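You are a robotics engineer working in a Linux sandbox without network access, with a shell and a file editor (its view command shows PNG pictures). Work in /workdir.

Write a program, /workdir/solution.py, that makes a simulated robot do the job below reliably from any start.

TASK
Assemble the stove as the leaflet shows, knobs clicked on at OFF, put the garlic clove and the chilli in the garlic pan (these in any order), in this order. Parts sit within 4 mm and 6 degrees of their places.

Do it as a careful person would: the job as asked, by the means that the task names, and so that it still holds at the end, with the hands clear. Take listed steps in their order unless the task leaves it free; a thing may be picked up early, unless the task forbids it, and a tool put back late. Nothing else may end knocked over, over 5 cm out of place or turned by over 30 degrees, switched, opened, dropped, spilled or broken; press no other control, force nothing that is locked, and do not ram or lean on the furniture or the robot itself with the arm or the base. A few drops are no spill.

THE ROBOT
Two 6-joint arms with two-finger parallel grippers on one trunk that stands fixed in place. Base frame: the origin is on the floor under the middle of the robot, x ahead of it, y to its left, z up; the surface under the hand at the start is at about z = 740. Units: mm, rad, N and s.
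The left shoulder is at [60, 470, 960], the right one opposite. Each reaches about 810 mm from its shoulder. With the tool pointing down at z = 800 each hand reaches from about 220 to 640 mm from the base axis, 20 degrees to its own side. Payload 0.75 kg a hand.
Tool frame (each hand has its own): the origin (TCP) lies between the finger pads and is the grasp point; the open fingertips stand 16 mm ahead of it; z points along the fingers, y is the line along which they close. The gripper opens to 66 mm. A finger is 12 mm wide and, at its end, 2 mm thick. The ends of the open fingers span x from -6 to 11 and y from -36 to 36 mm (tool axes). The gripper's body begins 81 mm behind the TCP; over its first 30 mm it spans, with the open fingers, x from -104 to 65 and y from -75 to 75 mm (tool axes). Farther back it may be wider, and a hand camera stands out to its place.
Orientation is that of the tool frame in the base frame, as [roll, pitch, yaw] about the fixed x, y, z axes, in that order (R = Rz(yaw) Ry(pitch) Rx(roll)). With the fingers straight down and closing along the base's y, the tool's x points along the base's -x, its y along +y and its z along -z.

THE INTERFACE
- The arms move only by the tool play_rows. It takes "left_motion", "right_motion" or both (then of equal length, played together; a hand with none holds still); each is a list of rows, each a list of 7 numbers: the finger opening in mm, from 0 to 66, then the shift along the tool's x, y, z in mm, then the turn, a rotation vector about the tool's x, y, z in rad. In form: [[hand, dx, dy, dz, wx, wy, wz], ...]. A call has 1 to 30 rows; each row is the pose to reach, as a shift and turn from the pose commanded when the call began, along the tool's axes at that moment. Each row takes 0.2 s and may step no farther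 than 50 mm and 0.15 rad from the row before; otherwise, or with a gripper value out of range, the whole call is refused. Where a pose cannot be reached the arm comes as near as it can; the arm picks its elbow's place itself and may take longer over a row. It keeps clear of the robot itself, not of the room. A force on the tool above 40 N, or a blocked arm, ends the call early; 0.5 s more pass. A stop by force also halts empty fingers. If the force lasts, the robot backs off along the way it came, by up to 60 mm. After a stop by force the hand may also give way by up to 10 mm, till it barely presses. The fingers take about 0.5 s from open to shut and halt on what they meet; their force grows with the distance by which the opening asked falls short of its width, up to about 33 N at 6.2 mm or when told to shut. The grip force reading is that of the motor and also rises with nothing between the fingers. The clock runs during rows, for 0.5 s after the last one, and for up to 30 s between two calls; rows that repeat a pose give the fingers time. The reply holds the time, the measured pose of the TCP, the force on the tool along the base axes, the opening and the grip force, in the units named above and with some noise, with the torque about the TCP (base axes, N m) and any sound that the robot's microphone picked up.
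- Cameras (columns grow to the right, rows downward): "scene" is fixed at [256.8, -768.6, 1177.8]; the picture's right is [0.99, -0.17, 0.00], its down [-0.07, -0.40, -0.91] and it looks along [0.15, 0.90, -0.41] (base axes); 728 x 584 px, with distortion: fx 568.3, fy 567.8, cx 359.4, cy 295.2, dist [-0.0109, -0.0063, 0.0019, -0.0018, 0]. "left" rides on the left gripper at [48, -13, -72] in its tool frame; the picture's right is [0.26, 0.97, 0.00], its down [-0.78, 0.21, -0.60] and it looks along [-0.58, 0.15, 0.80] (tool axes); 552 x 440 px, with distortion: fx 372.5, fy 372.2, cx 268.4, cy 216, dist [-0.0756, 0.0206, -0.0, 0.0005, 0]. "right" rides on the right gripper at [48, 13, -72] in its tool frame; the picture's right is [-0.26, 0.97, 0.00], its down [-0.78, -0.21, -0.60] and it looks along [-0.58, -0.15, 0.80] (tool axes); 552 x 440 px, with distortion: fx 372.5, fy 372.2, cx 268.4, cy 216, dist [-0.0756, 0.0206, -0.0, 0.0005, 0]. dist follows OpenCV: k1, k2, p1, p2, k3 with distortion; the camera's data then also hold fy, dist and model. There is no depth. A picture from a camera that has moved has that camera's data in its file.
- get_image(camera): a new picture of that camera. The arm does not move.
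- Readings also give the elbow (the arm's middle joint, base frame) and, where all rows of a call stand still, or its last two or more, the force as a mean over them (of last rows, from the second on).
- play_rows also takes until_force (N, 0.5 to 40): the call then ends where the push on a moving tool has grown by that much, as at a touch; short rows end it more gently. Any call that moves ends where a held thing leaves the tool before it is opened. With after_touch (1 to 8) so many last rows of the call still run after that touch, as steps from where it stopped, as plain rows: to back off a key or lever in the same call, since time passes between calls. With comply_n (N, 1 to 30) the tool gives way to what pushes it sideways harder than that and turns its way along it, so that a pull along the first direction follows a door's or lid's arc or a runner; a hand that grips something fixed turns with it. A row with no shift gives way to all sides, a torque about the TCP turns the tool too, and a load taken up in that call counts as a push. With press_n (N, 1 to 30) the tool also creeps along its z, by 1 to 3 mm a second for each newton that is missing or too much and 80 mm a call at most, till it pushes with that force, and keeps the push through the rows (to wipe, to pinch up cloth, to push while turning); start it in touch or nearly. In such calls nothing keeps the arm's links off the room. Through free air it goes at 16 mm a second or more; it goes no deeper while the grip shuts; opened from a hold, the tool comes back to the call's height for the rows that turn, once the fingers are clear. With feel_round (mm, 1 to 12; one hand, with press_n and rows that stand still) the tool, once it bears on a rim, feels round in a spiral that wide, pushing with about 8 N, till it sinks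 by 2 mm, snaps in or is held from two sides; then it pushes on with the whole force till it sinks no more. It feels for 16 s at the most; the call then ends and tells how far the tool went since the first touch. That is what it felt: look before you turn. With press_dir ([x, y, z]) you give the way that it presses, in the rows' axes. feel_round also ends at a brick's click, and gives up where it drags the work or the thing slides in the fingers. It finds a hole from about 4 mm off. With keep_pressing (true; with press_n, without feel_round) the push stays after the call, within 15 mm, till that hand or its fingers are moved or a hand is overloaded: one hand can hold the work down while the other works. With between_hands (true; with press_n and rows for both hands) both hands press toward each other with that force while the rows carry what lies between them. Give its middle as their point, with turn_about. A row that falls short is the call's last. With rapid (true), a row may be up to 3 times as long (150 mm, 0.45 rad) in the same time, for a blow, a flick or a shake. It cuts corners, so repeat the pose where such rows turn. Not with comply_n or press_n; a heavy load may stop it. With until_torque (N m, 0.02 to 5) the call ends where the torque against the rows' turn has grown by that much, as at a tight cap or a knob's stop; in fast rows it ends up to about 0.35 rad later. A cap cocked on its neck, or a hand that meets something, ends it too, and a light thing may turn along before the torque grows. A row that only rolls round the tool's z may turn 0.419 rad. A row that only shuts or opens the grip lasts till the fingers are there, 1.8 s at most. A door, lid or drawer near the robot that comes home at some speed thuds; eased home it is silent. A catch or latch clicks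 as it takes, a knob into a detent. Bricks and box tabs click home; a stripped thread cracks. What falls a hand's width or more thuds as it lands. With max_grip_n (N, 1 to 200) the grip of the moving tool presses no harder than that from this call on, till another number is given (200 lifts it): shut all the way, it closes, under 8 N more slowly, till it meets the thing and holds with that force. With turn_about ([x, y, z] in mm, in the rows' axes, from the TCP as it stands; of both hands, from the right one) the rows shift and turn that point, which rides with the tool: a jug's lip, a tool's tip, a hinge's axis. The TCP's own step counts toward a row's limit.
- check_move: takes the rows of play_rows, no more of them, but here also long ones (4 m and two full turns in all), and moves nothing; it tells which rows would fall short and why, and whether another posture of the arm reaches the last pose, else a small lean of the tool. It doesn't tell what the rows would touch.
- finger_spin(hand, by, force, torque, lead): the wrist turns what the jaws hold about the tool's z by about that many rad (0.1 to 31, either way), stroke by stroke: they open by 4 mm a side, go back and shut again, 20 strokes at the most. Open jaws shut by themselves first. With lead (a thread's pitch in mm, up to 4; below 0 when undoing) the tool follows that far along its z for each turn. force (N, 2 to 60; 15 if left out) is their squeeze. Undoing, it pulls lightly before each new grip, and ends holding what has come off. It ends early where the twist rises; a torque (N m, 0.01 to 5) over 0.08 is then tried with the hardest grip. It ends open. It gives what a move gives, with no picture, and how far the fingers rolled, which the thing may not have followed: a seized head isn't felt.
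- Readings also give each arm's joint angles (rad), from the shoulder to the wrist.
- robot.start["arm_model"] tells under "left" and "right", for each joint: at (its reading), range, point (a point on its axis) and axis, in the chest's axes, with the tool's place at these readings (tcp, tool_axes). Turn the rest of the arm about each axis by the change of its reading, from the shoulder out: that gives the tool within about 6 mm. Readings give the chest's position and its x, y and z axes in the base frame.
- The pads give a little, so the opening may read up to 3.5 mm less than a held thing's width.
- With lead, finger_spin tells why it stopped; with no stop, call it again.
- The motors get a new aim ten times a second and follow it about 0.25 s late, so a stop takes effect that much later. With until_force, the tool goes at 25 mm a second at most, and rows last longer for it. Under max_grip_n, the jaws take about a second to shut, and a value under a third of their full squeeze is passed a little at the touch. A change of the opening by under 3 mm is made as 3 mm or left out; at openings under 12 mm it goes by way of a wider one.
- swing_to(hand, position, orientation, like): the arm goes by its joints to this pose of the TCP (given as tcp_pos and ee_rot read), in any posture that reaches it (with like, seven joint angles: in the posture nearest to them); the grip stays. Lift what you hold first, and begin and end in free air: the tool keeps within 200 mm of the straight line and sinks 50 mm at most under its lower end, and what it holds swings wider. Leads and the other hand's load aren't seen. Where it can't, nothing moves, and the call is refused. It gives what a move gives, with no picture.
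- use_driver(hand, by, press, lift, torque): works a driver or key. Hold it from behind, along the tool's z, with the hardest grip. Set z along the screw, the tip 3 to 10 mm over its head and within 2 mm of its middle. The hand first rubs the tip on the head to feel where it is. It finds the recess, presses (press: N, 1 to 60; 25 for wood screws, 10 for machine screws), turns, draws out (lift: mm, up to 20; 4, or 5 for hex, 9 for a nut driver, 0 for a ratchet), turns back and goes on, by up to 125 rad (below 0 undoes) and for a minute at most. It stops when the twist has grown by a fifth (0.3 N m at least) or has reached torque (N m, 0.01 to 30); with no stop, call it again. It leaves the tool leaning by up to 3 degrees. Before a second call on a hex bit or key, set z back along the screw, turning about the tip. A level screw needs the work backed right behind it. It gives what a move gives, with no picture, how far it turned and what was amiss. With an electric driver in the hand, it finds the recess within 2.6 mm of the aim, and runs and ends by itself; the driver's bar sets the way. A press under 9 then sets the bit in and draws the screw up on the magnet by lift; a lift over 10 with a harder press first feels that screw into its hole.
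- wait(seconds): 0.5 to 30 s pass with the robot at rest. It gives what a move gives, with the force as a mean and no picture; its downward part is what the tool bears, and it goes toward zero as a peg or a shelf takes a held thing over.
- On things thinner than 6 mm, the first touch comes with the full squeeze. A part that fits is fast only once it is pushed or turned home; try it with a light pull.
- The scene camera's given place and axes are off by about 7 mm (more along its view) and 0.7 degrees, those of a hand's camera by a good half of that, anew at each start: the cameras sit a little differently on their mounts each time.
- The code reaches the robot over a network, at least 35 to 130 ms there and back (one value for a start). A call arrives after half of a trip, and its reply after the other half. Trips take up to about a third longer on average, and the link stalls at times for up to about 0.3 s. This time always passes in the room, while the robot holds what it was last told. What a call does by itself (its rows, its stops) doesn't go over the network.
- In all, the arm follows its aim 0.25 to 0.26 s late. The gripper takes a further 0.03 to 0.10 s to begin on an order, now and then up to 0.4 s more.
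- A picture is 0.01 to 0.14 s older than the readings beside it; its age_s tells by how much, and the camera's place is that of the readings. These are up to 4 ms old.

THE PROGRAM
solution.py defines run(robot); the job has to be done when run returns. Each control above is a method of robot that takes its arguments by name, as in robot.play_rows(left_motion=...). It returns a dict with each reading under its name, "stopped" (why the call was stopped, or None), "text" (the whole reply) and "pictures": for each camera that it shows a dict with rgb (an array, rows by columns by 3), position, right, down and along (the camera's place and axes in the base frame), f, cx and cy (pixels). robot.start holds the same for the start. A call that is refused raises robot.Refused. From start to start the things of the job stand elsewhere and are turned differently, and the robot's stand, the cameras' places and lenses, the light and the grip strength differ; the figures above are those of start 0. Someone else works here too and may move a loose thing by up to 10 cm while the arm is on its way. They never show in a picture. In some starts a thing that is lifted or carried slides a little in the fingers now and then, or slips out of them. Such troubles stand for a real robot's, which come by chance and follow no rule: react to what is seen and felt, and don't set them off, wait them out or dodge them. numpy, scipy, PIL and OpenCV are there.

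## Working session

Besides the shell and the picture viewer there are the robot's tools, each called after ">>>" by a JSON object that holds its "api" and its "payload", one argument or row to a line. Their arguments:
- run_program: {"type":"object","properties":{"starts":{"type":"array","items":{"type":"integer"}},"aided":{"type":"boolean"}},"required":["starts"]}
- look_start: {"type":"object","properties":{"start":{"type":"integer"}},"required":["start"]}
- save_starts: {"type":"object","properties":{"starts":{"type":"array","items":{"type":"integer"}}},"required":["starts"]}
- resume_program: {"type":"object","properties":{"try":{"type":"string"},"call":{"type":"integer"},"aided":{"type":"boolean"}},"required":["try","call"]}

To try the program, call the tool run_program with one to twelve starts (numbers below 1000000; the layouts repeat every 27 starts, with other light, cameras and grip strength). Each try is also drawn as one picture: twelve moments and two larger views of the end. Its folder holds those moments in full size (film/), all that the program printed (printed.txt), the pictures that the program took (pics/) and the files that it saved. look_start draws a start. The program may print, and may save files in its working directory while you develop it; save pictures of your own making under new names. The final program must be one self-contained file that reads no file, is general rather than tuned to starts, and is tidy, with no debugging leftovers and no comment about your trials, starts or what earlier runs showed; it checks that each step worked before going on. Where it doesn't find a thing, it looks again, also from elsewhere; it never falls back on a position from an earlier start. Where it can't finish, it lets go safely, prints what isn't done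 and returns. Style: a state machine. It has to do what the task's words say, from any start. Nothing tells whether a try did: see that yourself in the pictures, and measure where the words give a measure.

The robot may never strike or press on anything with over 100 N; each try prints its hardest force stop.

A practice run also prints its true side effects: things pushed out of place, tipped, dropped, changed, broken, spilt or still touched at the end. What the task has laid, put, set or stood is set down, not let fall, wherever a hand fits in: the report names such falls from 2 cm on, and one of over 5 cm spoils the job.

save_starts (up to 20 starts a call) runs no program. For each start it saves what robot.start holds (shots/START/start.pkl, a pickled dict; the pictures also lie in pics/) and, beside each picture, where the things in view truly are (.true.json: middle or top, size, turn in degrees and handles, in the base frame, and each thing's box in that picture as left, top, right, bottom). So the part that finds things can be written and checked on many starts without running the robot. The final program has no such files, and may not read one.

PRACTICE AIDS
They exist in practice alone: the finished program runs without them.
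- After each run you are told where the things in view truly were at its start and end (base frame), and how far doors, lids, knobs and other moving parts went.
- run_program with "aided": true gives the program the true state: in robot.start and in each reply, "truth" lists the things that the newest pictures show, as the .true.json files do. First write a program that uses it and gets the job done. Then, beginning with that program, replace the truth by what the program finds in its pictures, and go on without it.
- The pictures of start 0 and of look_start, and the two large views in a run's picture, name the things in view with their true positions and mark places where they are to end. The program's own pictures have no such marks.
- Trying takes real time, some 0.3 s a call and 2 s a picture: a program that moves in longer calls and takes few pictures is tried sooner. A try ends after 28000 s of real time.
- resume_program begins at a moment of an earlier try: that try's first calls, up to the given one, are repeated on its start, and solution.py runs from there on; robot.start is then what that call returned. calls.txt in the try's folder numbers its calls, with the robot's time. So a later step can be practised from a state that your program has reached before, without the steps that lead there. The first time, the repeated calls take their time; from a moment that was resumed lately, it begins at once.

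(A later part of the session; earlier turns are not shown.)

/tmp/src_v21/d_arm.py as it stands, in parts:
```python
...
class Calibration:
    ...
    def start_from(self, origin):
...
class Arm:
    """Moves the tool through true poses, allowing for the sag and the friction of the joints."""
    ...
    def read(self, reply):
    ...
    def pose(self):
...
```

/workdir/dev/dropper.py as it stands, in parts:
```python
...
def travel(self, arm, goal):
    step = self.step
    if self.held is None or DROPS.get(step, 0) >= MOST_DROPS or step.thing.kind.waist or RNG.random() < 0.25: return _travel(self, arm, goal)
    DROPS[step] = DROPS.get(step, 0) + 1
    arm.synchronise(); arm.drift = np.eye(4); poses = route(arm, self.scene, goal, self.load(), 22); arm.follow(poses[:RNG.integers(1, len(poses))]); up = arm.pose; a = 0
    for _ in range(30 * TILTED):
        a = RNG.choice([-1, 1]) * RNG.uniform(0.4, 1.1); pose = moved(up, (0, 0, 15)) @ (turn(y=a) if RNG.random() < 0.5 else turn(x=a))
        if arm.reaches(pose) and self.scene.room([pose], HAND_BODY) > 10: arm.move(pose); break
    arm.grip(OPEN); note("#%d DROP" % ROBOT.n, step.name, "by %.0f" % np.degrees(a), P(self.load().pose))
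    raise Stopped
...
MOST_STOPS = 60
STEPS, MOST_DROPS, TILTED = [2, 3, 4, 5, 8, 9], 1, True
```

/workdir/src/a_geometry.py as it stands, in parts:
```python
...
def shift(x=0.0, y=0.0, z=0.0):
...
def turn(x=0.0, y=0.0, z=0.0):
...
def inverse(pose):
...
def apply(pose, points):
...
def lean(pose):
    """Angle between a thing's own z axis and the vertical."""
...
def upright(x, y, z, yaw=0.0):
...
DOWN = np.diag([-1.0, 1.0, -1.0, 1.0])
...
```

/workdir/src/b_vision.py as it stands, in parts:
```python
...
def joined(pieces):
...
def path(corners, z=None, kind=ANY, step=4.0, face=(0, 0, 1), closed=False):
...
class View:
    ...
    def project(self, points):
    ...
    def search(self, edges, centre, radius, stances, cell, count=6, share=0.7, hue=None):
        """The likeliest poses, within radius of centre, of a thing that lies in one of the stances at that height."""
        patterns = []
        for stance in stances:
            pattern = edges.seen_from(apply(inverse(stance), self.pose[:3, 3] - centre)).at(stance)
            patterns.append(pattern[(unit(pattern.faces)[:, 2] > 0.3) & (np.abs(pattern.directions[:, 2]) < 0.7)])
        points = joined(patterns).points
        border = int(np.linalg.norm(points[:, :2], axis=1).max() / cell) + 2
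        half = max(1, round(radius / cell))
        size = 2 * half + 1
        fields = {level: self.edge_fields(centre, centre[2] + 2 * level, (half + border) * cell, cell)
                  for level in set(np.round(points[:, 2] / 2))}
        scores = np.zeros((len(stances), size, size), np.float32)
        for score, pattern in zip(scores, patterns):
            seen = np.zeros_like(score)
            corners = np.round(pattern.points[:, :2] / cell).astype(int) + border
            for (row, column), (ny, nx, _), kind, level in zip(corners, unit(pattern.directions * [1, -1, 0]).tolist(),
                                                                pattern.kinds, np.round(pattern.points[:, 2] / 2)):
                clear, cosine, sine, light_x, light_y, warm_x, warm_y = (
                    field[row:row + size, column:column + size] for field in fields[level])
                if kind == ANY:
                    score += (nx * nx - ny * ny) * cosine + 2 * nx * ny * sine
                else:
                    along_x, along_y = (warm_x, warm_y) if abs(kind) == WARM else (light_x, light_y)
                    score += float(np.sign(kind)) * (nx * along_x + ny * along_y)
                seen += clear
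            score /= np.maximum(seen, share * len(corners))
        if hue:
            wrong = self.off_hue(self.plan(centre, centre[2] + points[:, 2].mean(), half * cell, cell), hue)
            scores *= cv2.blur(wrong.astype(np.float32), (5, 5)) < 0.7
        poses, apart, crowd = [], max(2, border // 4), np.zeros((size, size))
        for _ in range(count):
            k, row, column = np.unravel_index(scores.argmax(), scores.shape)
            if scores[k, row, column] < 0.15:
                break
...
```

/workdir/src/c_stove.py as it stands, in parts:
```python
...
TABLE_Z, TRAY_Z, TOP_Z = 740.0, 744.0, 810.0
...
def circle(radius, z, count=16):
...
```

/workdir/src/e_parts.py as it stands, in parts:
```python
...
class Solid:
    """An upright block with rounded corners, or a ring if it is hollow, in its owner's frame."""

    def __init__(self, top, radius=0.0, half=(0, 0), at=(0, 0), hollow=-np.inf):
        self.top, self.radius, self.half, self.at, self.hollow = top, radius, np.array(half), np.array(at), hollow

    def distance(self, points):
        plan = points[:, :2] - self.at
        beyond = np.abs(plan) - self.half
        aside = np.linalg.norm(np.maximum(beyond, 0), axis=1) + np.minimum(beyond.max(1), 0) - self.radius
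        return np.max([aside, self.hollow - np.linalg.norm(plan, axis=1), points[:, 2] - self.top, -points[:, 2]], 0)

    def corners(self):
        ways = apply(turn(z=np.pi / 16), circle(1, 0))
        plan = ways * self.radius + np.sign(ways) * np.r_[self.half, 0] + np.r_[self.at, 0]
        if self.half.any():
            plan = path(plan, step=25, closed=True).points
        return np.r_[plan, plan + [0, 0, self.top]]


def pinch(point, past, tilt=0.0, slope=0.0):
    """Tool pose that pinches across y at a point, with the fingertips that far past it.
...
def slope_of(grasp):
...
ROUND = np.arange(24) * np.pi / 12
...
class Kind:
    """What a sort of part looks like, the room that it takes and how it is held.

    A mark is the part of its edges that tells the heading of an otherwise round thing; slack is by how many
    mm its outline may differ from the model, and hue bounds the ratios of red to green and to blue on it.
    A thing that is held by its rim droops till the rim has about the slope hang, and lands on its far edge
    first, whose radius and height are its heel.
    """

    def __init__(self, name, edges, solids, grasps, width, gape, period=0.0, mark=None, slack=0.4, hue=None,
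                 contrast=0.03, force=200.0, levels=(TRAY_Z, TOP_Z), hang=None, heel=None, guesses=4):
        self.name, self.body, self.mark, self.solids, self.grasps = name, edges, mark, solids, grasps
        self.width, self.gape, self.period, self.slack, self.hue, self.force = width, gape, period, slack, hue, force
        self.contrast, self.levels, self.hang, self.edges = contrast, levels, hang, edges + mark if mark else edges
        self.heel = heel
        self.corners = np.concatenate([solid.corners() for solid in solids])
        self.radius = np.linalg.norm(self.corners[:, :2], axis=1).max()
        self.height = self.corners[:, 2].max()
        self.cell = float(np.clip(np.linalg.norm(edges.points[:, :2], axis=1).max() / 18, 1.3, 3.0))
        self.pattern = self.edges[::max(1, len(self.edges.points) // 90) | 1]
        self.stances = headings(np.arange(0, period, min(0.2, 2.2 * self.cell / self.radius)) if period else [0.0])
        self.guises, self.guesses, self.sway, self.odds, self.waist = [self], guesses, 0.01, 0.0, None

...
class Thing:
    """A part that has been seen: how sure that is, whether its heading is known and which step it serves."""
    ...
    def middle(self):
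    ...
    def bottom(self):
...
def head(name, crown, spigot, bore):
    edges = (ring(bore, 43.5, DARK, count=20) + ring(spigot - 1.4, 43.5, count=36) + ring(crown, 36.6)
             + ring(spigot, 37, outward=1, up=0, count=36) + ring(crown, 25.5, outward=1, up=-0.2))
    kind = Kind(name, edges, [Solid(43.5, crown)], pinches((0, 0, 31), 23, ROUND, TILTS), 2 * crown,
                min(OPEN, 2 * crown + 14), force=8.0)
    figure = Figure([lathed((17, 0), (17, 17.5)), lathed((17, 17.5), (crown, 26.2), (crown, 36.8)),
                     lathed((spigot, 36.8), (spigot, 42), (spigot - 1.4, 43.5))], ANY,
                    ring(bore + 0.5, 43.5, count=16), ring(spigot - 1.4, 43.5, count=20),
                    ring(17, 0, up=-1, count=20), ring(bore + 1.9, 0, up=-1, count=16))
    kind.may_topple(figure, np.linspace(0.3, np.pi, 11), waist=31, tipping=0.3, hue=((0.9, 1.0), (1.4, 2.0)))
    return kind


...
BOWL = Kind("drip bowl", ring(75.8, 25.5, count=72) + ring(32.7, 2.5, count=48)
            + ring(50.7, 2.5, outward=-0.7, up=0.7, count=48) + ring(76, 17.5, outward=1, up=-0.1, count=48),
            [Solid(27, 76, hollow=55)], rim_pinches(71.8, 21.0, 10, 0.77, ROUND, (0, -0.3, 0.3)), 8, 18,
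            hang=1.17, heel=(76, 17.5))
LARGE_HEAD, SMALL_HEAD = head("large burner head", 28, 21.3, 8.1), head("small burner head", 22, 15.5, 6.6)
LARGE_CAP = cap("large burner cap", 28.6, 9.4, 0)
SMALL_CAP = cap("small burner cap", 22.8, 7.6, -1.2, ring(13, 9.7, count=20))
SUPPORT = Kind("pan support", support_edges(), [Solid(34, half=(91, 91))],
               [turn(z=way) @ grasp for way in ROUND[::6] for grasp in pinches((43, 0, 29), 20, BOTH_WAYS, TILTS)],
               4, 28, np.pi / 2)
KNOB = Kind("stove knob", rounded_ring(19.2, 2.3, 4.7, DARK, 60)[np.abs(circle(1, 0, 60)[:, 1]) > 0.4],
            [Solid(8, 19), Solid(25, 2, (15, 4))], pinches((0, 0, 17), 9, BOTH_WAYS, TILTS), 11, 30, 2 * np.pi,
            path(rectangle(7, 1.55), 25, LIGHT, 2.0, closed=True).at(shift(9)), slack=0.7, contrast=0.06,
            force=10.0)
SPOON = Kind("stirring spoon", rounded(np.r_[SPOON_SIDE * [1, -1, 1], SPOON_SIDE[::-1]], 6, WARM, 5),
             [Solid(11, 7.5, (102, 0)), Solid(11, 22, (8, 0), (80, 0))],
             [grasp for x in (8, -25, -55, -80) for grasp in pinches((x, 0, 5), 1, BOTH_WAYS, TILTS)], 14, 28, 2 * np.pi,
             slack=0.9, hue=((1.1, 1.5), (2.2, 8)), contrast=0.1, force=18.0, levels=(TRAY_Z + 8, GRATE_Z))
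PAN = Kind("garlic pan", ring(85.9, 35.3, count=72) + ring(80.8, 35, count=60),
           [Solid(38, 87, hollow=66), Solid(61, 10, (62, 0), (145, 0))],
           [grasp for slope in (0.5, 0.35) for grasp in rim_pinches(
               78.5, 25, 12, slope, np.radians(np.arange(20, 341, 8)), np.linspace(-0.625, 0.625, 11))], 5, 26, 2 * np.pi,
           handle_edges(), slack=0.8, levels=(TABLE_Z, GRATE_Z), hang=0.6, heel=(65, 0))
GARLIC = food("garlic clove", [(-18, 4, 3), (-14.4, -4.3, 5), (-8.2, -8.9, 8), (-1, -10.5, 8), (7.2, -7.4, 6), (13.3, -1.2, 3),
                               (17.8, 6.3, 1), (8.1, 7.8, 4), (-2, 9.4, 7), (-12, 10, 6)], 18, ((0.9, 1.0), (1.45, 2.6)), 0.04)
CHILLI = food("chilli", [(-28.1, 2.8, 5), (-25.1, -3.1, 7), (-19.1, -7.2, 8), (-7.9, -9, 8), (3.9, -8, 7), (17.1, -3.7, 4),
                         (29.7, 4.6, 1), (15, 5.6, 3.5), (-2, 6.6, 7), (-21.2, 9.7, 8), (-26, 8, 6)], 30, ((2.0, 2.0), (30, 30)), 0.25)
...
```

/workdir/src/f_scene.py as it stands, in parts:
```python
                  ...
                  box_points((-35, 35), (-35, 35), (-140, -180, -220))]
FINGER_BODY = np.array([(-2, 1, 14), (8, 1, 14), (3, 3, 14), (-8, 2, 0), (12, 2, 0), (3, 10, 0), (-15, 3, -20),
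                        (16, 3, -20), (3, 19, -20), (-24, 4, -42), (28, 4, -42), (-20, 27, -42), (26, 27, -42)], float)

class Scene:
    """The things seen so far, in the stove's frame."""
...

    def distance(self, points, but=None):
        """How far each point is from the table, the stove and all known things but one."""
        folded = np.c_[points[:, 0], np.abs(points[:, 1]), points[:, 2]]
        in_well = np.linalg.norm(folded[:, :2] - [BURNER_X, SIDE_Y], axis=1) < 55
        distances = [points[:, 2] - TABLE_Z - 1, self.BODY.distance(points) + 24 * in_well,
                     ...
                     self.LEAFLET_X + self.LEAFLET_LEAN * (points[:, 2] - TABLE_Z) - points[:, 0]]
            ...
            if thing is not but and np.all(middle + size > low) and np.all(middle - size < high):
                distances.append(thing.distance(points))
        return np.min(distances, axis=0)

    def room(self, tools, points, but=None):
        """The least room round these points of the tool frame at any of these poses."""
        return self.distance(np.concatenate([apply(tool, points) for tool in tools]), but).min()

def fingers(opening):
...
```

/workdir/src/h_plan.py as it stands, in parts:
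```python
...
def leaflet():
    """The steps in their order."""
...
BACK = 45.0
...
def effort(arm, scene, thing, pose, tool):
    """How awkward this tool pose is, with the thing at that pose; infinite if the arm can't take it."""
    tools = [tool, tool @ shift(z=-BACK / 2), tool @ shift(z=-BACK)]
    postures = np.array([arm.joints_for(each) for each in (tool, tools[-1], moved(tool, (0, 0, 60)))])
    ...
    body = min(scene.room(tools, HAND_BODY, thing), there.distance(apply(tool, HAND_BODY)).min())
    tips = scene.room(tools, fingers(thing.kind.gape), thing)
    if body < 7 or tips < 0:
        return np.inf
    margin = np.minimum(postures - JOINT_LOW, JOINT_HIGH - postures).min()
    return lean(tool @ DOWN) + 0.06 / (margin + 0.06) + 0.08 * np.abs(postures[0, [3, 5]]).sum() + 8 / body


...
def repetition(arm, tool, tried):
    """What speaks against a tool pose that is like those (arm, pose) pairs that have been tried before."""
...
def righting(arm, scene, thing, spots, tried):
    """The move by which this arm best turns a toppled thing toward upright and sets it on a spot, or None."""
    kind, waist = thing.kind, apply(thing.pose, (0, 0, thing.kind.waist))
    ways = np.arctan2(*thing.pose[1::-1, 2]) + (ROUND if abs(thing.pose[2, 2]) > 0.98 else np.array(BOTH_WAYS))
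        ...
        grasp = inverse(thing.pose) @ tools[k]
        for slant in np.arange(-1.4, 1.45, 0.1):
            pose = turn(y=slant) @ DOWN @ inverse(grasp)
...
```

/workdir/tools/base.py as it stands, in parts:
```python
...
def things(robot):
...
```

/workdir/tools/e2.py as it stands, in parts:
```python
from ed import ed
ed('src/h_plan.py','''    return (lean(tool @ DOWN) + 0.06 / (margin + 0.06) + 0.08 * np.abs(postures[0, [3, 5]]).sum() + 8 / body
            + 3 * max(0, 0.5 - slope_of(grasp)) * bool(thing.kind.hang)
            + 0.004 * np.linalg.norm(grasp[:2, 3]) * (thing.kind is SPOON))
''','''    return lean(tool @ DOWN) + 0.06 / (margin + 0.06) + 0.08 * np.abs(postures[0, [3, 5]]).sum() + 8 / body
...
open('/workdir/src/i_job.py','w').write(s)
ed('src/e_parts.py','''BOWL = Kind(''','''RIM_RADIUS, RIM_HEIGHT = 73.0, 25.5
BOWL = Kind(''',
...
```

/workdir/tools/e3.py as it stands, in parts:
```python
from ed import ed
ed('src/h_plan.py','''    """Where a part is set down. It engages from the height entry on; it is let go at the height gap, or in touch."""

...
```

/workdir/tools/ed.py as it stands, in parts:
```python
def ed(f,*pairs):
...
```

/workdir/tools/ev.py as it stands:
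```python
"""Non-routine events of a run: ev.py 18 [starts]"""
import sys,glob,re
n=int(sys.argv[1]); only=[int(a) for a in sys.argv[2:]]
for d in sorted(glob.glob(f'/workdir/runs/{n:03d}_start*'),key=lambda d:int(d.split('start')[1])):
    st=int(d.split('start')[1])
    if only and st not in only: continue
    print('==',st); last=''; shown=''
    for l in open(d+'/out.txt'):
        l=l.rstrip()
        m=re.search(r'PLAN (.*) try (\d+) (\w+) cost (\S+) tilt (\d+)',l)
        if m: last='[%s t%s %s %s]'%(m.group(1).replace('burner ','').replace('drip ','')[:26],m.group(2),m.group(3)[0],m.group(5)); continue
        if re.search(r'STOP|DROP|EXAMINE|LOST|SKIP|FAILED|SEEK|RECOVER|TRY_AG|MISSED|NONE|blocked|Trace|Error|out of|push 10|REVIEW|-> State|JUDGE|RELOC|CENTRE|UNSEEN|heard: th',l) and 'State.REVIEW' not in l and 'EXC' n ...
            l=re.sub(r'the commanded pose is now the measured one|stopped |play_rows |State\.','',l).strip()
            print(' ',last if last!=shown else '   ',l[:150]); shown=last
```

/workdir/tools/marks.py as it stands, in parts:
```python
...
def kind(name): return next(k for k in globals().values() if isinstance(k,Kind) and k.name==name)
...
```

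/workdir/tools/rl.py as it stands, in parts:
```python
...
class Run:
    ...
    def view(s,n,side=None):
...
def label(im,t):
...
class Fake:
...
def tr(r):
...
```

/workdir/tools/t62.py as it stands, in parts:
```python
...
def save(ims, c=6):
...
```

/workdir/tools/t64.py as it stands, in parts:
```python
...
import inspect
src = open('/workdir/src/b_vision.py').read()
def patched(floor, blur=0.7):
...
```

```bash
cd /workdir/tools && cat > slips.py <<'EOF'
import glob,re,sys
for d in sorted(glob.glob('/workdir/runs/0*_start*')):
    if int(d.split('/')[-1][:3]) < int(sys.argv[1]): continue
    try: L=open(d+'/out.txt').read().split('\n')
    except Exception: continue
    last=''; n=0
    for i,l in enumerate(L):
        if ' PLAN ' in l and ' try ' in l: last=l; n+=1
        if 'left the tool' in l:
            T=[m.group(0) for x in L[i+1:i+14] for m in [re.search(r'T\([^)]*\)',x)] if m]
            at=[m.group(0) for x in L[i+1:i+6] if 'RECOVER' in x for m in [re.search(r'\([^|]*\|',x)] if m]
            m=re.search(r'PLAN (.*) try (\d+) (\w+) cost \S+ tilt (\d+) from (\([^|]*)\|.* to (\([^|]*)',last)
            print(d.split('/')[-1], 'carry',n, m and (m.group(1)[:22],m.group(3)[0],m.group(4),m.group(5),m.group(6)), at[:1], T[:1])
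EOF
python slips.py 14; grep -c " PLAN .* try " ../runs/01[6-9]*/out.txt ../runs/021*/out.txt | sed 's/..\/runs\///; s/\/out.txt//' | tr '\n' ' '
```

```text
014_start18 carry 4 ('pan support over the l', 'l', '0', '(228.0 369.7 742.7', '(35.0 130.0 810.0') ['(225.8 370.6 832.8|'] ['T(219 371 761|-98)']
017_start0 carry 1 ('drip bowl in the large', 'r', '44', '(20.7 -363.6 743.5', '(-122.0 -203.0 810.0') ['(12.2 -350.8 868.9|'] ['T(192 -370 757|0 -92)']
017_start18 carry 3 ('drip bowl in the small', 'r', '44', '(168.9 -384.6 745.0', '(35.0 -130.0 792.2') ['(161.0 -393.7 849.0|'] ['T(126 -385 757|0 -105)']
017_start18 carry 9 ('large burner cap on it', 'l', '0', '(-100.9 -194.2 810.0', '(35.0 130.0 821.8') ['(-10.0 -109.4 855.4|'] []
018_start3 carry 4 ('large burner head on i', 'l', '8', '(-84.3 -327.6 744.1', '(35.0 130.0 784.6') ['(-80.9 -322.5 841.4|'] ['T(254 -493 766|0 -90)']
018_start6 carry 19 ('pan on the small burne', 'l', '30', '(276.4 -4.9 739.1', '(35.0 -130.0 844.0') ['(273.6 -3.2 853.0|'] ['T(267 7 744| -93)']
018_start9 carry 9 ('large burner cap on it', 'l', '0', '(-102.2 -194.5 810.0', '(35.0 130.0 821.8') ['(-102.6 -192.4 827.1|'] ['T(-103 -193 815|0 131)']
021_start28 carry 2 ('drip bowl in the large', 'l', '44', '(-121.3 -201.5 810.0', '(35.0 130.0 792.2') ['(-131.7 -204.3 839.8|'] ['T(243 -341 757|0 -86)']
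021_start38 carry 4 ('large burner head on i', 'l', '0', '(-92.1 -305.9 744.4', '(35.0 130.0 784.6') ['(-93.1 -305.8 762.7|'] ['T(-94 -307 766|0 -90)']
021_start41 carry 13 ('knob on the large burn', 'l', '0', '(-101.8 -198.0 810.0', '(-104.0 130.0 811.0') ['(-55.3 -82.4 877.8|'] ['T(-71 -537 756|0 -132)']
021_start43 carry 5 ('small burner head on i', 'r', '9', '(207.9 -477.6 744.3', '(-102.0 -195.0 810.0') ['(205.9 -476.6 836.2|'] ['T(199 -480 766|0 -90)']
021_start43 carry 15 ('knob on the large burn', 'l', '0', '(-100.2 -199.1 810.0', '(-104.0 130.0 811.0') ['(-56.2 -56.8 878.8|'] ['T(-88 -94 822|0 -142)']
021_start6 carry 4 ('large burner head on i', 'l', '8', '(-106.7 -328.9 743.7', '(35.0 130.0 784.6') ['(34.6 128.9 816.3|'] ['T(35 131 865|7 -32)']
021_start6 carry 12 ('pan support over the s', 'l', '0', '(173.3 361.1 742.4', '(35.0 -130.0 810.0') ['(169.1 359.8 805.6|'] ['T(164 359 761|0 87)']
016_start0:4 016_start18:4 016_start4:7 017_start0:4 017_start18:9 017_start23:18 017_start4:5 018_start1:3 018_start10:29 018_start11:22 018_start2:22 018_start3:23 018_start5:25 018_start6:25 018_start7:22 018_start8:23 018_start9:25 019_start1:3 019_start3:3 019_start6:4 019_start8:4 021_start28:7 021_start38:24 021_start41:15 021_start43:27 021_start6:25 021_start8:22 
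```

```bash
cd /workdir/tools && cat > pics.py <<'EOF'
"""pics.py run:n[:x,y,z] ... -> view/m.png"""
from rl import *
from t62 import save
ims=[]; R={}
for a in sys.argv[1:]:
    name,n,*p=a.split(':'); r=R.setdefault(name,None) or Run(name); R[name]=r
    for n in n.split(','):
        n=min(k for k,s in r.views if k>=int(n)); w=r.view(n); im=(255*(w.rgb[...,::-1]/255)**0.8).astype(np.uint8)
        if p: cv2.circle(im,tuple(w.project(np.array(eval(p[0]),float)).round().astype(int).tolist()),55,(0,255,0),1)
        ims.append(label(cv2.resize(im,None,fx=0.7,fy=0.7,interpolation=cv2.INTER_AREA),'%s %d'%(name,n)))
save(ims,min(4,len(ims)))
EOF
python pics.py 22_2:459,462,464,466,470,473:-179,-233,752 22_2:197,199:204,-520,770 22_7:145,147:314,-452,765 22_13:243,245:-29,-392,763
```

```text
(no output)
```

View /workdir/view/m.png

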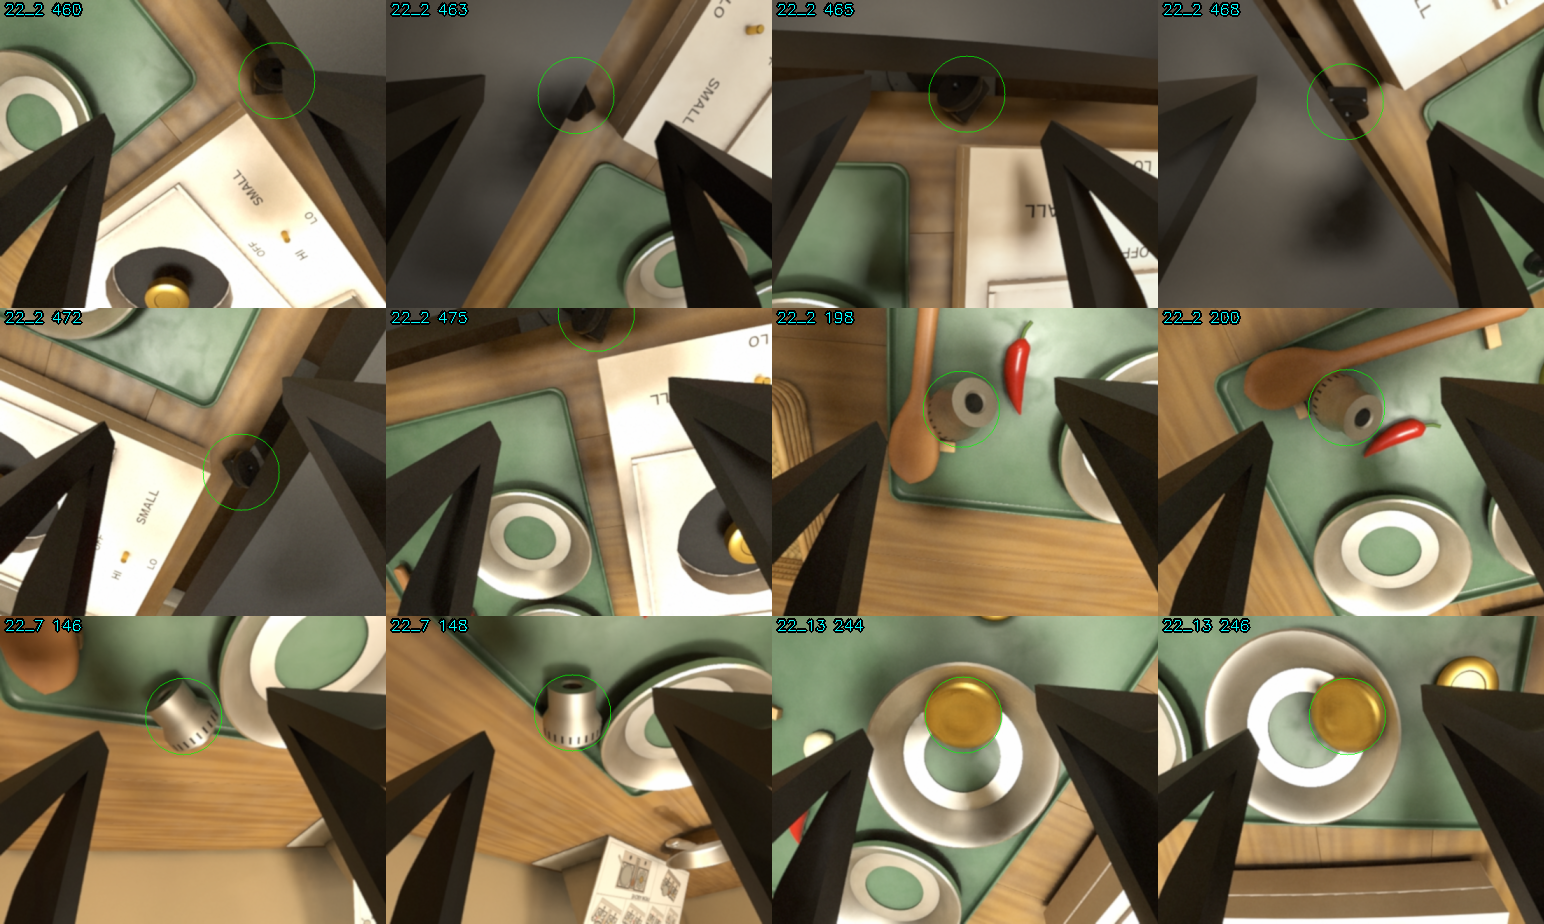

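```bash
cd /workdir/tools && python - <<'EOF'
from ed import ed
ed('src/b_vision.py', '''        points = joined(patterns).points
''', '''        points = joined(patterns).points
        if not len(points):
            return []
''', 'score /= np.maximum(seen, share * len(corners))', 'score /= np.maximum(seen, share * len(corners) + 1e-3)')
ed('src/e_parts.py', '''    """An upright block with rounded corners, or a ring if it is hollow, in its owner's frame."""

    def __init__(self, top, radius=0.0, half=(0, 0), at=(0, 0), hollow=-np.inf):
        self.top, self.radius, self.half, self.at, self.hollow = top, radius, np.array(half), np.array(at), hollow

    def distance(self, points):
        plan = points[:, :2] - self.at
        beyond = np.abs(plan) - self.half
        aside = np.linalg.norm(np.maximum(beyond, 0), axis=1) + np.minimum(beyond.max(1), 0) - self.radius
        return np.max([aside, self.hollow - np.linalg.norm(plan, axis=1), points[:, 2] - self.top, -points[:, 2]], 0)

    def corners(self):
        ways = apply(turn(z=np.pi / 16), circle(1, 0))
        plan = ways * self.radius + np.sign(ways) * np.r_[self.half, 0] + np.r_[self.at, 0]
        if self.half.any():
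            plan = path(plan, step=25, closed=True).points
        return np.r_[plan, plan + [0, 0, self.top]]
''', '''    """An upright block with rounded corners in its owner's frame, or a ring round a hollow that flares upward."""

    def __init__(self, top, radius=0.0, half=(0, 0), at=(0, 0), yaw=0.0, hollow=-np.inf, flare=0.0):
        self.top, self.radius, self.half, self.hollow, self.flare = top, radius, np.array(half), hollow, flare
        self.pose = turn(z=yaw) @ shift(*at)

    def distance(self, points):
        local = (points - self.pose[:3, 3]) @ self.pose[:3, :3]
        plan, heights = local[:, :2], local[:, 2]
        beyond = np.abs(plan) - self.half
        aside = np.linalg.norm(np.maximum(beyond, 0), axis=1) + np.minimum(beyond.max(1), 0) - self.radius
        within = (self.hollow + self.flare * heights - np.linalg.norm(plan, axis=1)) / np.hypot(1, self.flare)
        return np.max([aside, within, heights - self.top, -heights], 0)

    def corners(self):
        ways = apply(turn(z=np.pi / 16), circle(1, 0))
        plan = ways * self.radius + np.sign(ways) * np.r_[self.half, 0]
        if self.half.any():
            plan = path(plan, step=25, closed=True).points
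        return apply(self.pose, np.r_[plan, plan + [0, 0, self.top]])
''', 'Solid(27, 76, hollow=55)', 'Solid(27, 76, hollow=48, flare=1.0)',
'''contrast=0.03, force=200.0, levels=(TRAY_Z, TOP_Z), hang=None, heel=None, guesses=4):''', '''contrast=0.03, force=200.0, levels=(TRAY_Z, TOP_Z), hang=None, heel=None, guesses=4, bars=None):''',
'''        self.heel = heel
''', '''        self.heel, self.bars = heel, bars or solids
''',
'''    def distance(self, points):
        local = apply(inverse(self.pose), points)
        return np.min([solid.distance(local) for solid in self.kind.solids], axis=0)
''', '''    def distance(self, points, closely=False):
        local = apply(inverse(self.pose), points)
        return np.min([solid.distance(local) for solid in (self.kind.bars if closely else self.kind.solids)], axis=0)
''', '''               4, 28, np.pi / 2)''', '''               4, 28, np.pi / 2, bars=[Solid(6, 3, (0, 88), (88, 0), way) for way in ROUND[::6]]
               + [Solid(34, 3, (29 + 9 * (k % 2), 0), (62 + 26 * (k % 2), 0), way) for k, way in enumerate(ROUND[::3])])''',
'''    first, whose radius and height are its heel.
''', '''    first, whose radius and height are its heel. An open-work thing has bars that fingers can reach between.
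''')
ed('src/f_scene.py', 'def distance(self, points, but=None):', 'def distance(self, points, but=None, closely=False):', 'axis=1) < 55', 'axis=1) < 64',
 'distances.append(thing.distance(points))', 'distances.append(thing.distance(points, closely))',
 '''    def room(self, tools, points, but=None):''', '''    def room(self, tools, points, but=None, closely=False):''',
 'for tool in tools]), but).min()', 'for tool in tools]), but, closely).min()',
 '''FINGER_BODY = np.array([(-2, 1, 14), (8, 1, 14), (3, 3, 14), (-8, 2, 0), (12, 2, 0), (3, 10, 0), (-15, 3, -20),
                        (16, 3, -20), (3, 19, -20), (-24, 4, -42), (28, 4, -42), (-20, 27, -42), (26, 27, -42)], float)''',
 '''FINGER_BODY = np.array([(-2, 1, 14), (8, 1, 14), (3, 3, 14), (-8, 2, 0), (12, 2, 0), (3, 10, 0), (-15, 3, -20),
                        (16, 3, -20), (3, 19, -20), (-24, 4, -42), (28, 4, -42), (-20, 27, -42), (26, 27, -42)], float)''')
s = open('/workdir/src/h_plan.py').read()
a = s.index('    kind, waist = thing.kind, apply(thing.pose'); b = s.index('        for slant in np.arange(-1.4')
s = s[:a] + '''    kind, options, best = thing.kind, [], None
    for tilt in np.arange(-np.pi, np.pi, 0.1):
        picks = []
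        for way in ROUND:
            tool = thing.pose @ upright(0, 0, kind.waist, way) @ pinch((0, 0, 0), 8, tilt)
            short = max(0, thing.bottom() + 0.5 - apply(tool, fingers(kind.gape))[:, 2].min()) / max(-tool[2, 2], 1e-3)
            if short < 8 and tool[2, 2] < -0.55:
                tool = tool @ shift(z=-short)
                picks.append((effort(arm, scene, thing, thing.pose, tool) + repetition(arm, tool, tried)
                              + 2 * slope_of(tool) + 0.05 * short, inverse(thing.pose) @ tool))
        if not picks:
            continue
        cost, grasp = min(picks, key=lambda pick: pick[0])
''' + s[b:]
open('/workdir/src/h_plan.py', 'w').write(s)
ed('src/h_plan.py', '''    tips = scene.room(tools, fingers(thing.kind.gape), thing)
    if body < 7 or tips < 0:
        return np.inf
''', '''    graze = -scene.room([tool @ shift(z=-back) for back in (0, 7, 14, 25, BACK)], fingers(thing.kind.gape), thing, True)
    if body < 7 or graze > 5:
        return np.inf
''', '''    return lean(tool @ DOWN) + 0.06 / (margin + 0.06) + 0.08 * np.abs(postures[0, [3, 5]]).sum() + 8 / body
''', '''    return (lean(tool @ DOWN) + 0.06 / (margin + 0.06) + 0.08 * np.abs(postures[0, [3, 5]]).sum() + 8 / body
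            + (graze > 0) * (2 + graze))
''', '''    tools = [tool, tool @ shift(z=-BACK / 2), tool @ shift(z=-BACK)]''', '''    tools = [tool, tool @ shift(z=-BACK)]''')
EOF
cat > t70.py <<'EOF'
"""replan at a mark: t70.py run n"""
from rl import *
import time
KINDS = {k.name: k for k in (BOWL, LARGE_HEAD, SMALL_HEAD, LARGE_CAP, SMALL_CAP, SUPPORT, KNOB, SPOON, PAN, GARLIC, CHILLI)}
def setup(name, n):
    r = Run(name); arms = [Arm(Fake(r.start), s) for s in ('left', 'right')]
    for a in arms: a.calibration.start_from([e for (k, s), e in sorted(r.views.items()) if s == a.side][-1]['foot'])
    scene = Scene(); scene.to_base = r.S
    m = [e for e in r.log if e['t'] == 'mark' and e['n'] <= n and e['tag'] == 'examine'][-1]
    thing = Thing(KINDS[m['kind']].guises[m['guise']], m['pose']); last = {}
    for nm, p, yaw in tr(r):
        if nm in KINDS and nm != m['kind'] and nm != PAN.name:
            k = KINDS[nm]; t = Thing(k, upright(p[0], p[1], p[2] - k.height / 2, yaw + np.pi / 2 * (k is not KNOB) * (k not in (GARLIC, CHILLI)))); scene.things.append(t)
    scene.things.append(thing); return arms, scene, thing
if __name__ == '__main__':
  for a in sys.argv[1:]:
    name, n = a.split(':'); arms, scene, thing = setup(name, int(n)); step = [s for s in leaflet() if s.kind.name == thing.kind.name][0]
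    t0 = time.time(); m = plan(arms, scene, step, thing)
    print(a, thing.kind.name, thing.middle(), np.degrees(lean(thing.pose)), '%.1fs' % (time.time() - t0), m and (m.arm.side, m.cost, 'tool lean', np.degrees(lean(thing.pose @ m.grasp @ DOWN)), 'slope', np.degrees(slope_of(thing.pose @ m.grasp)), 'goal', m.goal[:3, 3], np.degrees(lean(m.goal)), np.degrees(lean(m.goal @ m.grasp @ DOWN))))
EOF
OMP_NUM_THREADS=1 python t70.py 22_2:203 22_7:150 22_13:249 22_2:126 22_7:256 22_7:396
```

```text
22_2:203 small burner head [ 204.23 -519.63  770.72] 140.87623524464726 1.7s ('right', np.float64(11.331551702353421), 'tool lean', np.float64(17.82442055977287), 'slope', np.float64(17.793969032215085), 'goal', array([ -86.51, -221.84,  831.09]), np.float64(88.32675277906829), np.float64(57.295779513082294))
22_7:150 small burner head [ 314.01 -452.51  765.57] 76.15969021464184 0.8s ('right', np.float64(14.068939904323821), 'tool lean', np.float64(34.02240391526695), 'slope', np.float64(16.871781856325274), 'goal', array([ -92.72, -211.07,  820.17]), np.float64(36.76055121729413), np.float64(68.75493541569877))
22_13:249 large burner cap [ -28.71 -392.26  763.87] 20.086920720960876 1.1s ('right', np.float64(1.1843320417049328), 'tool lean', np.float64(6.343548591768394), 'slope', np.float64(1.3346404448485683), 'goal', array([-102.32, -195.55,  814.02]), np.float64(8.112661460752875), np.float64(5.729577951307946))
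22_2:126 large burner head [ -43.95 -305.87  769.99] 70.58824249165744 0.8s ('right', np.float64(4.786906701839638), 'tool lean', np.float64(16.825710936013625), 'slope', np.float64(2.681077831483886), 'goal', array([-101.36, -196.12,  810.71]), np.float64(2.3830835094447815), np.float64(51.56620156177405))
22_7:256 large burner cap [  21.87 -500.79  753.53] 177.23145794716996 1.2s ('right', np.float64(6.833826276930522), 'tool lean', np.float64(37.89871961867998), 'slope', np.float64(1.6300136322926537), 'goal', array([ -99.95, -198.54,  835.84]), np.float64(65.40844097383533), np.float64(74.484513367007))
22_7:396 stove knob [ -76.84 -313.9   762.32] 23.02240464626996 1.0s ('left', np.float64(1.8910658608613575), 'tool lean', np.float64(4.4036948424400775), 'slope', np.float64(3.594160925501221), 'goal', array([-101.39, -194.65,  812.74]), np.float64(8.112661460752964), np.float64(17.18873385392466))
```

```bash
cd /workdir/tools && python - <<'EOF'
from ed import ed
ed('src/e_parts.py', 'waist=31, tipping=0.3,', 'waist=31, tipping=0.4,')
ed('dev/dropper.py', 'RNG.random() < 0.25', 'RNG.random() < 0.45', 'STEPS, MOST_DROPS, TILTED = [2, 3, 4, 5, 8, 9], 1, True', 'STEPS, MOST_DROPS, TILTED = range(14), 1, False')
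open('ev.py', 'w').write('''"""Non-routine events of a run: ev.py 18 [starts]"""
import sys,glob,re
n=int(sys.argv[1]); only=[int(a) for a in sys.argv[2:]]
for d in sorted(glob.glob(f'/workdir/runs/{n:03d}_start*'),key=lambda d:int(d.split('start')[1])):
    st=int(d.split('start')[1])
    if only and st not in only: continue
    print('\\n==',st,end=''); last=''; shown=''; nones=0
    for l in open(d+'/out.txt'):
        l=l.rstrip()
        m=re.search(r'PLAN (.*) try (\\d+) (\\w+) cost (\\S+) tilt (\\d+)',l)
        if m: last='[%s t%s %s %s]'%(' '.join(w for w in m.group(1).split() if w in 'bowl head cap support knob spoon pan garlic chilli large small'.split())[:12],m.group(2),m.group(3)[0],m.group(5)); continue
        if re.search(r'STOP|DROP|EXAMINE|LOST|SKIP|FAILED|SEEK FIN|TRY_AG|MISSED|NONE|blocked|Trace|Error|out of|push 10|REVIEW CH|-> State|JUDGE|RELOCATE T|CENTRE|UNSEEN|heard: th',l) and 'State.REVIEW' not in l and 'EXC' not in l:
            if 'EXAMINE' in l and '-> None' in l:
                nones+=1
                if nones>2: print(' .',end=''); continue
            else: nones=0
            l=re.sub(r'the commanded pose is now the measured one|stopped |play_rows |State\\.|track d\\[[^]]*\\]|load d\\[[^]]*\\]|\\.\\d(?=[ |)\\]])','',l).strip()
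            l=re.sub(r'DROP .* by (\\S+) (\\([^|]*)\\|.*',r'DROP \\2)',l); l=re.sub(r'EXAMINE .* -> (g)',r'EX \\1',l); l=re.sub(r'push 10.*','feel',l); l=re.sub(r'(PLAN -> \\w+).*',r'\\1',l)
            print('\\n'+last if last!=shown else ';',l[:400 if 'JUDGE' in l else 120],end=''); shown=last
''')
EOF
cd /workdir && ./build.sh trace dropper
```

```text
2037 solution.py
```

>>> {"api": "run_program", "payload": {
  "starts": [11,12,14,16],
  "aided": true
}}

```text
start 11: the program ran to its end; ended at 2296 s after 941 calls; force stops 0; side effects: ts bowl1 on the floor; ts clove was dropped, not set down; garlic clove was let fall 7 cm into its place; picture: runs/023_start11/film.png
truly, at the start (base frame, mm): table stove body middle [429.0, 275.0, 780.0], turned -91.0 degrees; drip bowl middle [630.0, -75.0, 757.0], turned -90.0 degrees; large burner head middle [333.0, -30.0, 766.0], turned -90.0 degrees; large burner cap middle [435.0, -192.0, 749.0], turned -90.0 degrees; pan support middle [611.0, 653.0, 761.0], turned -92.0 degrees; drip bowl middle [458.0, -75.0, 757.0], turned -90.0 degrees; small burner head middle [670.0, -195.0, 766.0], turned -90.0 degrees; small burner cap middle [333.0, -110.0, 749.0], turned -90.0 degrees; pan support middle [403.0, 662.0, 761.0], turned -92.0 degrees; stirring spoon middle [581.0, -258.0, 757.0], turned -90.0 degrees; garlic pan middle [708.0, 214.0, 770.0], turned -91.0 degrees; stove knob middle [333.0, -185.0, 756.0], turned -65.0 degrees; stove knob middle [333.0, -250.0, 756.0], turned -130.0 degrees; garlic clove middle [506.0, -195.0, 753.0], turned -20.0 degrees; pan top [709.0, 278.0, 744.0], turned -91.0 degrees; chilli middle [591.0, -193.0, 752.0], turned 5.0 degrees
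truly, at the end (base frame, mm): table stove body middle [429.0, 275.0, 780.0], turned -91.0 degrees; drip bowl middle [462.0, 145.0, 805.0], turned -72.0 degrees; large burner head middle [466.0, 405.0, 807.0], turned 12.0 degrees; pan support middle [462.0, 144.0, 827.0], turned 180.0 degrees; drip bowl middle [151.0, 311.0, 13.0], turned 171.0 degrees; small burner head middle [462.0, 144.0, 807.0], turned -29.0 degrees; small burner cap middle [462.0, 144.0, 827.0], turned -58.0 degrees; pan support middle [466.0, 405.0, 827.0], turned 179.0 degrees; stirring spoon middle [431.0, 276.0, 816.0], turned -90.0 degrees; garlic pan middle [655.0, 176.0, 770.0], turned -104.0 degrees; stove knob middle [326.0, 407.0, 823.0], turned -91.0 degrees; stove knob middle [323.0, 147.0, 823.0], turned -91.0 degrees; garlic clove middle [447.0, 166.0, 799.0], turned 67.0 degrees; chilli middle [437.0, 150.0, 841.0], turned 86.0 degrees; dishcloth middle [414.0, -503.0, 753.0], its own corners [[555.0, -469.0, 741.0], [495.0, -614.0, 741.0], [299.0, -498.0, 741.0], [350.0, -342.0, 741.0]], 41% lying open; grate tray middle [507.0, 657.0, 746.0], turned -92.0 degrees
All done.

start 12: the program ran to its end; ended at 4655 s after 1747 calls; force stops 0; side effects: ts chilli was dropped, not set down; garlic clove was let fall 3 cm into its place; chilli was let fall 16 cm into its place; picture: runs/023_start12/film.png
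truly, at the start (base frame, mm): table stove body middle [359.0, 227.0, 780.0], turned -91.0 degrees; drip bowl middle [580.0, -125.0, 757.0], turned -90.0 degrees; large burner head middle [283.0, -80.0, 766.0], turned -90.0 degrees; large burner cap middle [385.0, -242.0, 749.0], turned -90.0 degrees; pan support middle [563.0, 610.0, 761.0], turned -93.0 degrees; drip bowl middle [408.0, -125.0, 757.0], turned -90.0 degrees; small burner head middle [620.0, -245.0, 766.0], turned -90.0 degrees; small burner cap middle [283.0, -160.0, 749.0], turned -90.0 degrees; pan support middle [355.0, 619.0, 761.0], turned -93.0 degrees; stirring spoon middle [531.0, -308.0, 757.0], turned -90.0 degrees; garlic pan middle [659.0, 186.0, 770.0], turned -89.0 degrees; stove knob middle [283.0, -235.0, 756.0], turned -65.0 degrees; stove knob middle [283.0, -300.0, 756.0], turned -130.0 degrees; garlic clove middle [456.0, -245.0, 753.0], turned -20.0 degrees; pan top [657.0, 250.0, 744.0], turned -89.0 degrees; chilli middle [541.0, -244.0, 752.0], turned 5.0 degrees
truly, at the end (base frame, mm): table stove body middle [359.0, 227.0, 780.0], turned -91.0 degrees; drip bowl middle [394.0, 97.0, 805.0], turned -39.0 degrees; large burner head middle [396.0, 356.0, 807.0], turned -85.0 degrees; large burner cap middle [397.0, 356.0, 827.0], turned 94.0 degrees; pan support middle [395.0, 356.0, 827.0], turned -91.0 degrees; drip bowl middle [395.0, 354.0, 805.0], turned -5.0 degrees; small burner head middle [393.0, 96.0, 807.0], turned -14.0 degrees; small burner cap middle [393.0, 96.0, 827.0], turned -56.0 degrees; pan support middle [393.0, 96.0, 827.0], turned 179.0 degrees; stirring spoon middle [356.0, 226.0, 816.0], turned -91.0 degrees; garlic pan middle [364.0, 38.0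, 874.0], turned -120.0 degrees; stove knob middle [256.0, 358.0, 823.0], turned -91.0 degrees; stove knob middle [253.0, 98.0, 823.0], turned -91.0 degrees; garlic clove middle [407.0, 73.0, 856.0], turned 32.0 degrees; pan top [396.0, 93.0, 848.0], turned -120.0 degrees; chilli middle [366.0, -77.0, 752.0], turned 4.0 degrees
All done.

start 14: the program ran to its end; ended at 2656 s after 1187 calls; force stops 0; side effects: ts clove was dropped, not set down; garlic clove was let fall 5 cm into its place; picture: runs/023_start14/film.png
truly, at the start (base frame, mm): table stove body middle [409.0, 279.0, 780.0], turned -91.0 degrees; drip bowl middle [634.0, -98.0, 757.0], turned -93.0 degrees; large burner head middle [340.0, -37.0, 766.0], turned -93.0 degrees; large burner cap middle [433.0, -205.0, 749.0], turned -93.0 degrees; pan support middle [606.0, 653.0, 761.0], turned -90.0 degrees; drip bowl middle [463.0, -89.0, 757.0], turned -93.0 degrees; small burner head middle [668.0, -220.0, 766.0], turned -93.0 degrees; small burner cap middle [336.0, -117.0, 749.0], turned -93.0 degrees; pan support middle [398.0, 652.0, 761.0], turned -90.0 degrees; stirring spoon middle [575.0, -278.0, 757.0], turned -93.0 degrees; garlic pan middle [710.0, 230.0, 770.0], turned -94.0 degrees; stove knob middle [332.0, -192.0, 756.0], turned -68.0 degrees; stove knob middle [329.0, -257.0, 756.0], turned -133.0 degrees; garlic clove middle [504.0, -211.0, 753.0], turned -23.0 degrees; pan top [715.0, 294.0, 744.0], turned -94.0 degrees; chilli middle [589.0, -214.0, 752.0], turned 2.0 degrees
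truly, at the end (base frame, mm): table stove body middle [409.0, 279.0, 780.0], turned -91.0 degrees; drip bowl middle [442.0, 151.0, 805.0], turned -50.0 degrees; large burner head middle [446.0, 408.0, 807.0], turned -33.0 degrees; large burner cap middle [446.0, 409.0, 827.0], turned 102.0 degrees; pan support middle [441.0, 149.0, 827.0], turned 179.0 degrees; drip bowl middle [447.0, 406.0, 805.0], turned -41.0 degrees; small burner head middle [442.0, 148.0, 807.0], turned -31.0 degrees; small burner cap middle [443.0, 147.0, 827.0], turned -62.0 degrees; pan support middle [444.0, 407.0, 827.0], turned -91.0 degrees; stirring spoon middle [410.0, 279.0, 816.0], turned -90.0 degrees; garlic pan middle [485.0, 152.0, 870.0], turned -105.0 degrees; stove knob middle [306.0, 410.0, 823.0], turned -91.0 degrees; stove knob middle [303.0, 150.0, 823.0], turned -91.0 degrees; garlic clove middle [430.0, 171.0, 796.0], turned 50.0 degrees; pan top [499.0, 217.0, 849.0], turned -105.0 degrees; chilli middle [463.0, 174.0, 858.0], turned 140.0 degrees
All done.

start 16: the program ran to its end; ended at 3005 s after 1140 calls; force stops 0; side effects: ts chilli was dropped, not set down; chilli was let fall 19 cm into its place; picture: runs/023_start16/film.png
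truly, at the start (base frame, mm): table stove body middle [409.0, 231.0, 780.0], turned -89.0 degrees; drip bowl middle [580.0, -125.0, 757.0], turned -90.0 degrees; large burner head middle [283.0, -80.0, 766.0], turned -90.0 degrees; large burner cap middle [385.0, -242.0, 749.0], turned -90.0 degrees; pan support middle [548.0, 637.0, 761.0], turned -86.0 degrees; drip bowl middle [408.0, -125.0, 757.0], turned -90.0 degrees; small burner head middle [620.0, -245.0, 766.0], turned -90.0 degrees; small burner cap middle [283.0, -160.0, 749.0], turned -90.0 degrees; pan support middle [340.0, 622.0, 761.0], turned -86.0 degrees; stirring spoon middle [531.0, -308.0, 757.0], turned -90.0 degrees; garlic pan middle [663.0, 149.0, 770.0], turned -88.0 degrees; stove knob middle [283.0, -235.0, 756.0], turned -65.0 degrees; stove knob middle [283.0, -300.0, 756.0], turned -130.0 degrees; garlic clove middle [456.0, -245.0, 753.0], turned -20.0 degrees; pan top [660.0, 213.0, 744.0], turned -88.0 degrees; chilli middle [541.0, -243.0, 752.0], turned 5.0 degrees
truly, at the end (base frame, mm): table stove body middle [409.0, 231.0, 780.0], turned -89.0 degrees; drip bowl middle [447.0, 103.0, 805.0], turned -60.0 degrees; large burner cap middle [442.0, 361.0, 827.0], turned -99.0 degrees; pan support middle [442.0, 361.0, 827.0], turned -89.0 degrees; drip bowl middle [441.0, 359.0, 805.0], turned -46.0 degrees; small burner head middle [446.0, 101.0, 807.0], turned -29.0 degrees; small burner cap middle [446.0, 101.0, 827.0], turned -59.0 degrees; pan support middle [446.0, 101.0, 827.0], turned -179.0 degrees; stirring spoon middle [410.0, 230.0, 816.0], turned -89.0 degrees; garlic pan middle [404.0, 50.0, 874.0], turned -128.0 degrees; stove knob middle [306.0, 100.0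, 823.0], turned -89.0 degrees; stove knob middle [303.0, 360.0, 823.0], turned -89.0 degrees; garlic clove middle [433.0, 120.0, 857.0], turned 34.0 degrees; pan top [444.0, 101.0, 848.0], turned -128.0 degrees; chilli middle [359.0, -101.0, 750.0], turned 132.0 degrees; dishcloth middle [364.0, -553.0, 753.0], its own corners [[505.0, -519.0, 741.0], [445.0, -665.0, 741.0], [249.0, -548.0, 741.0], [300.0, -392.0, 741.0]], 41% lying open
All done.
```

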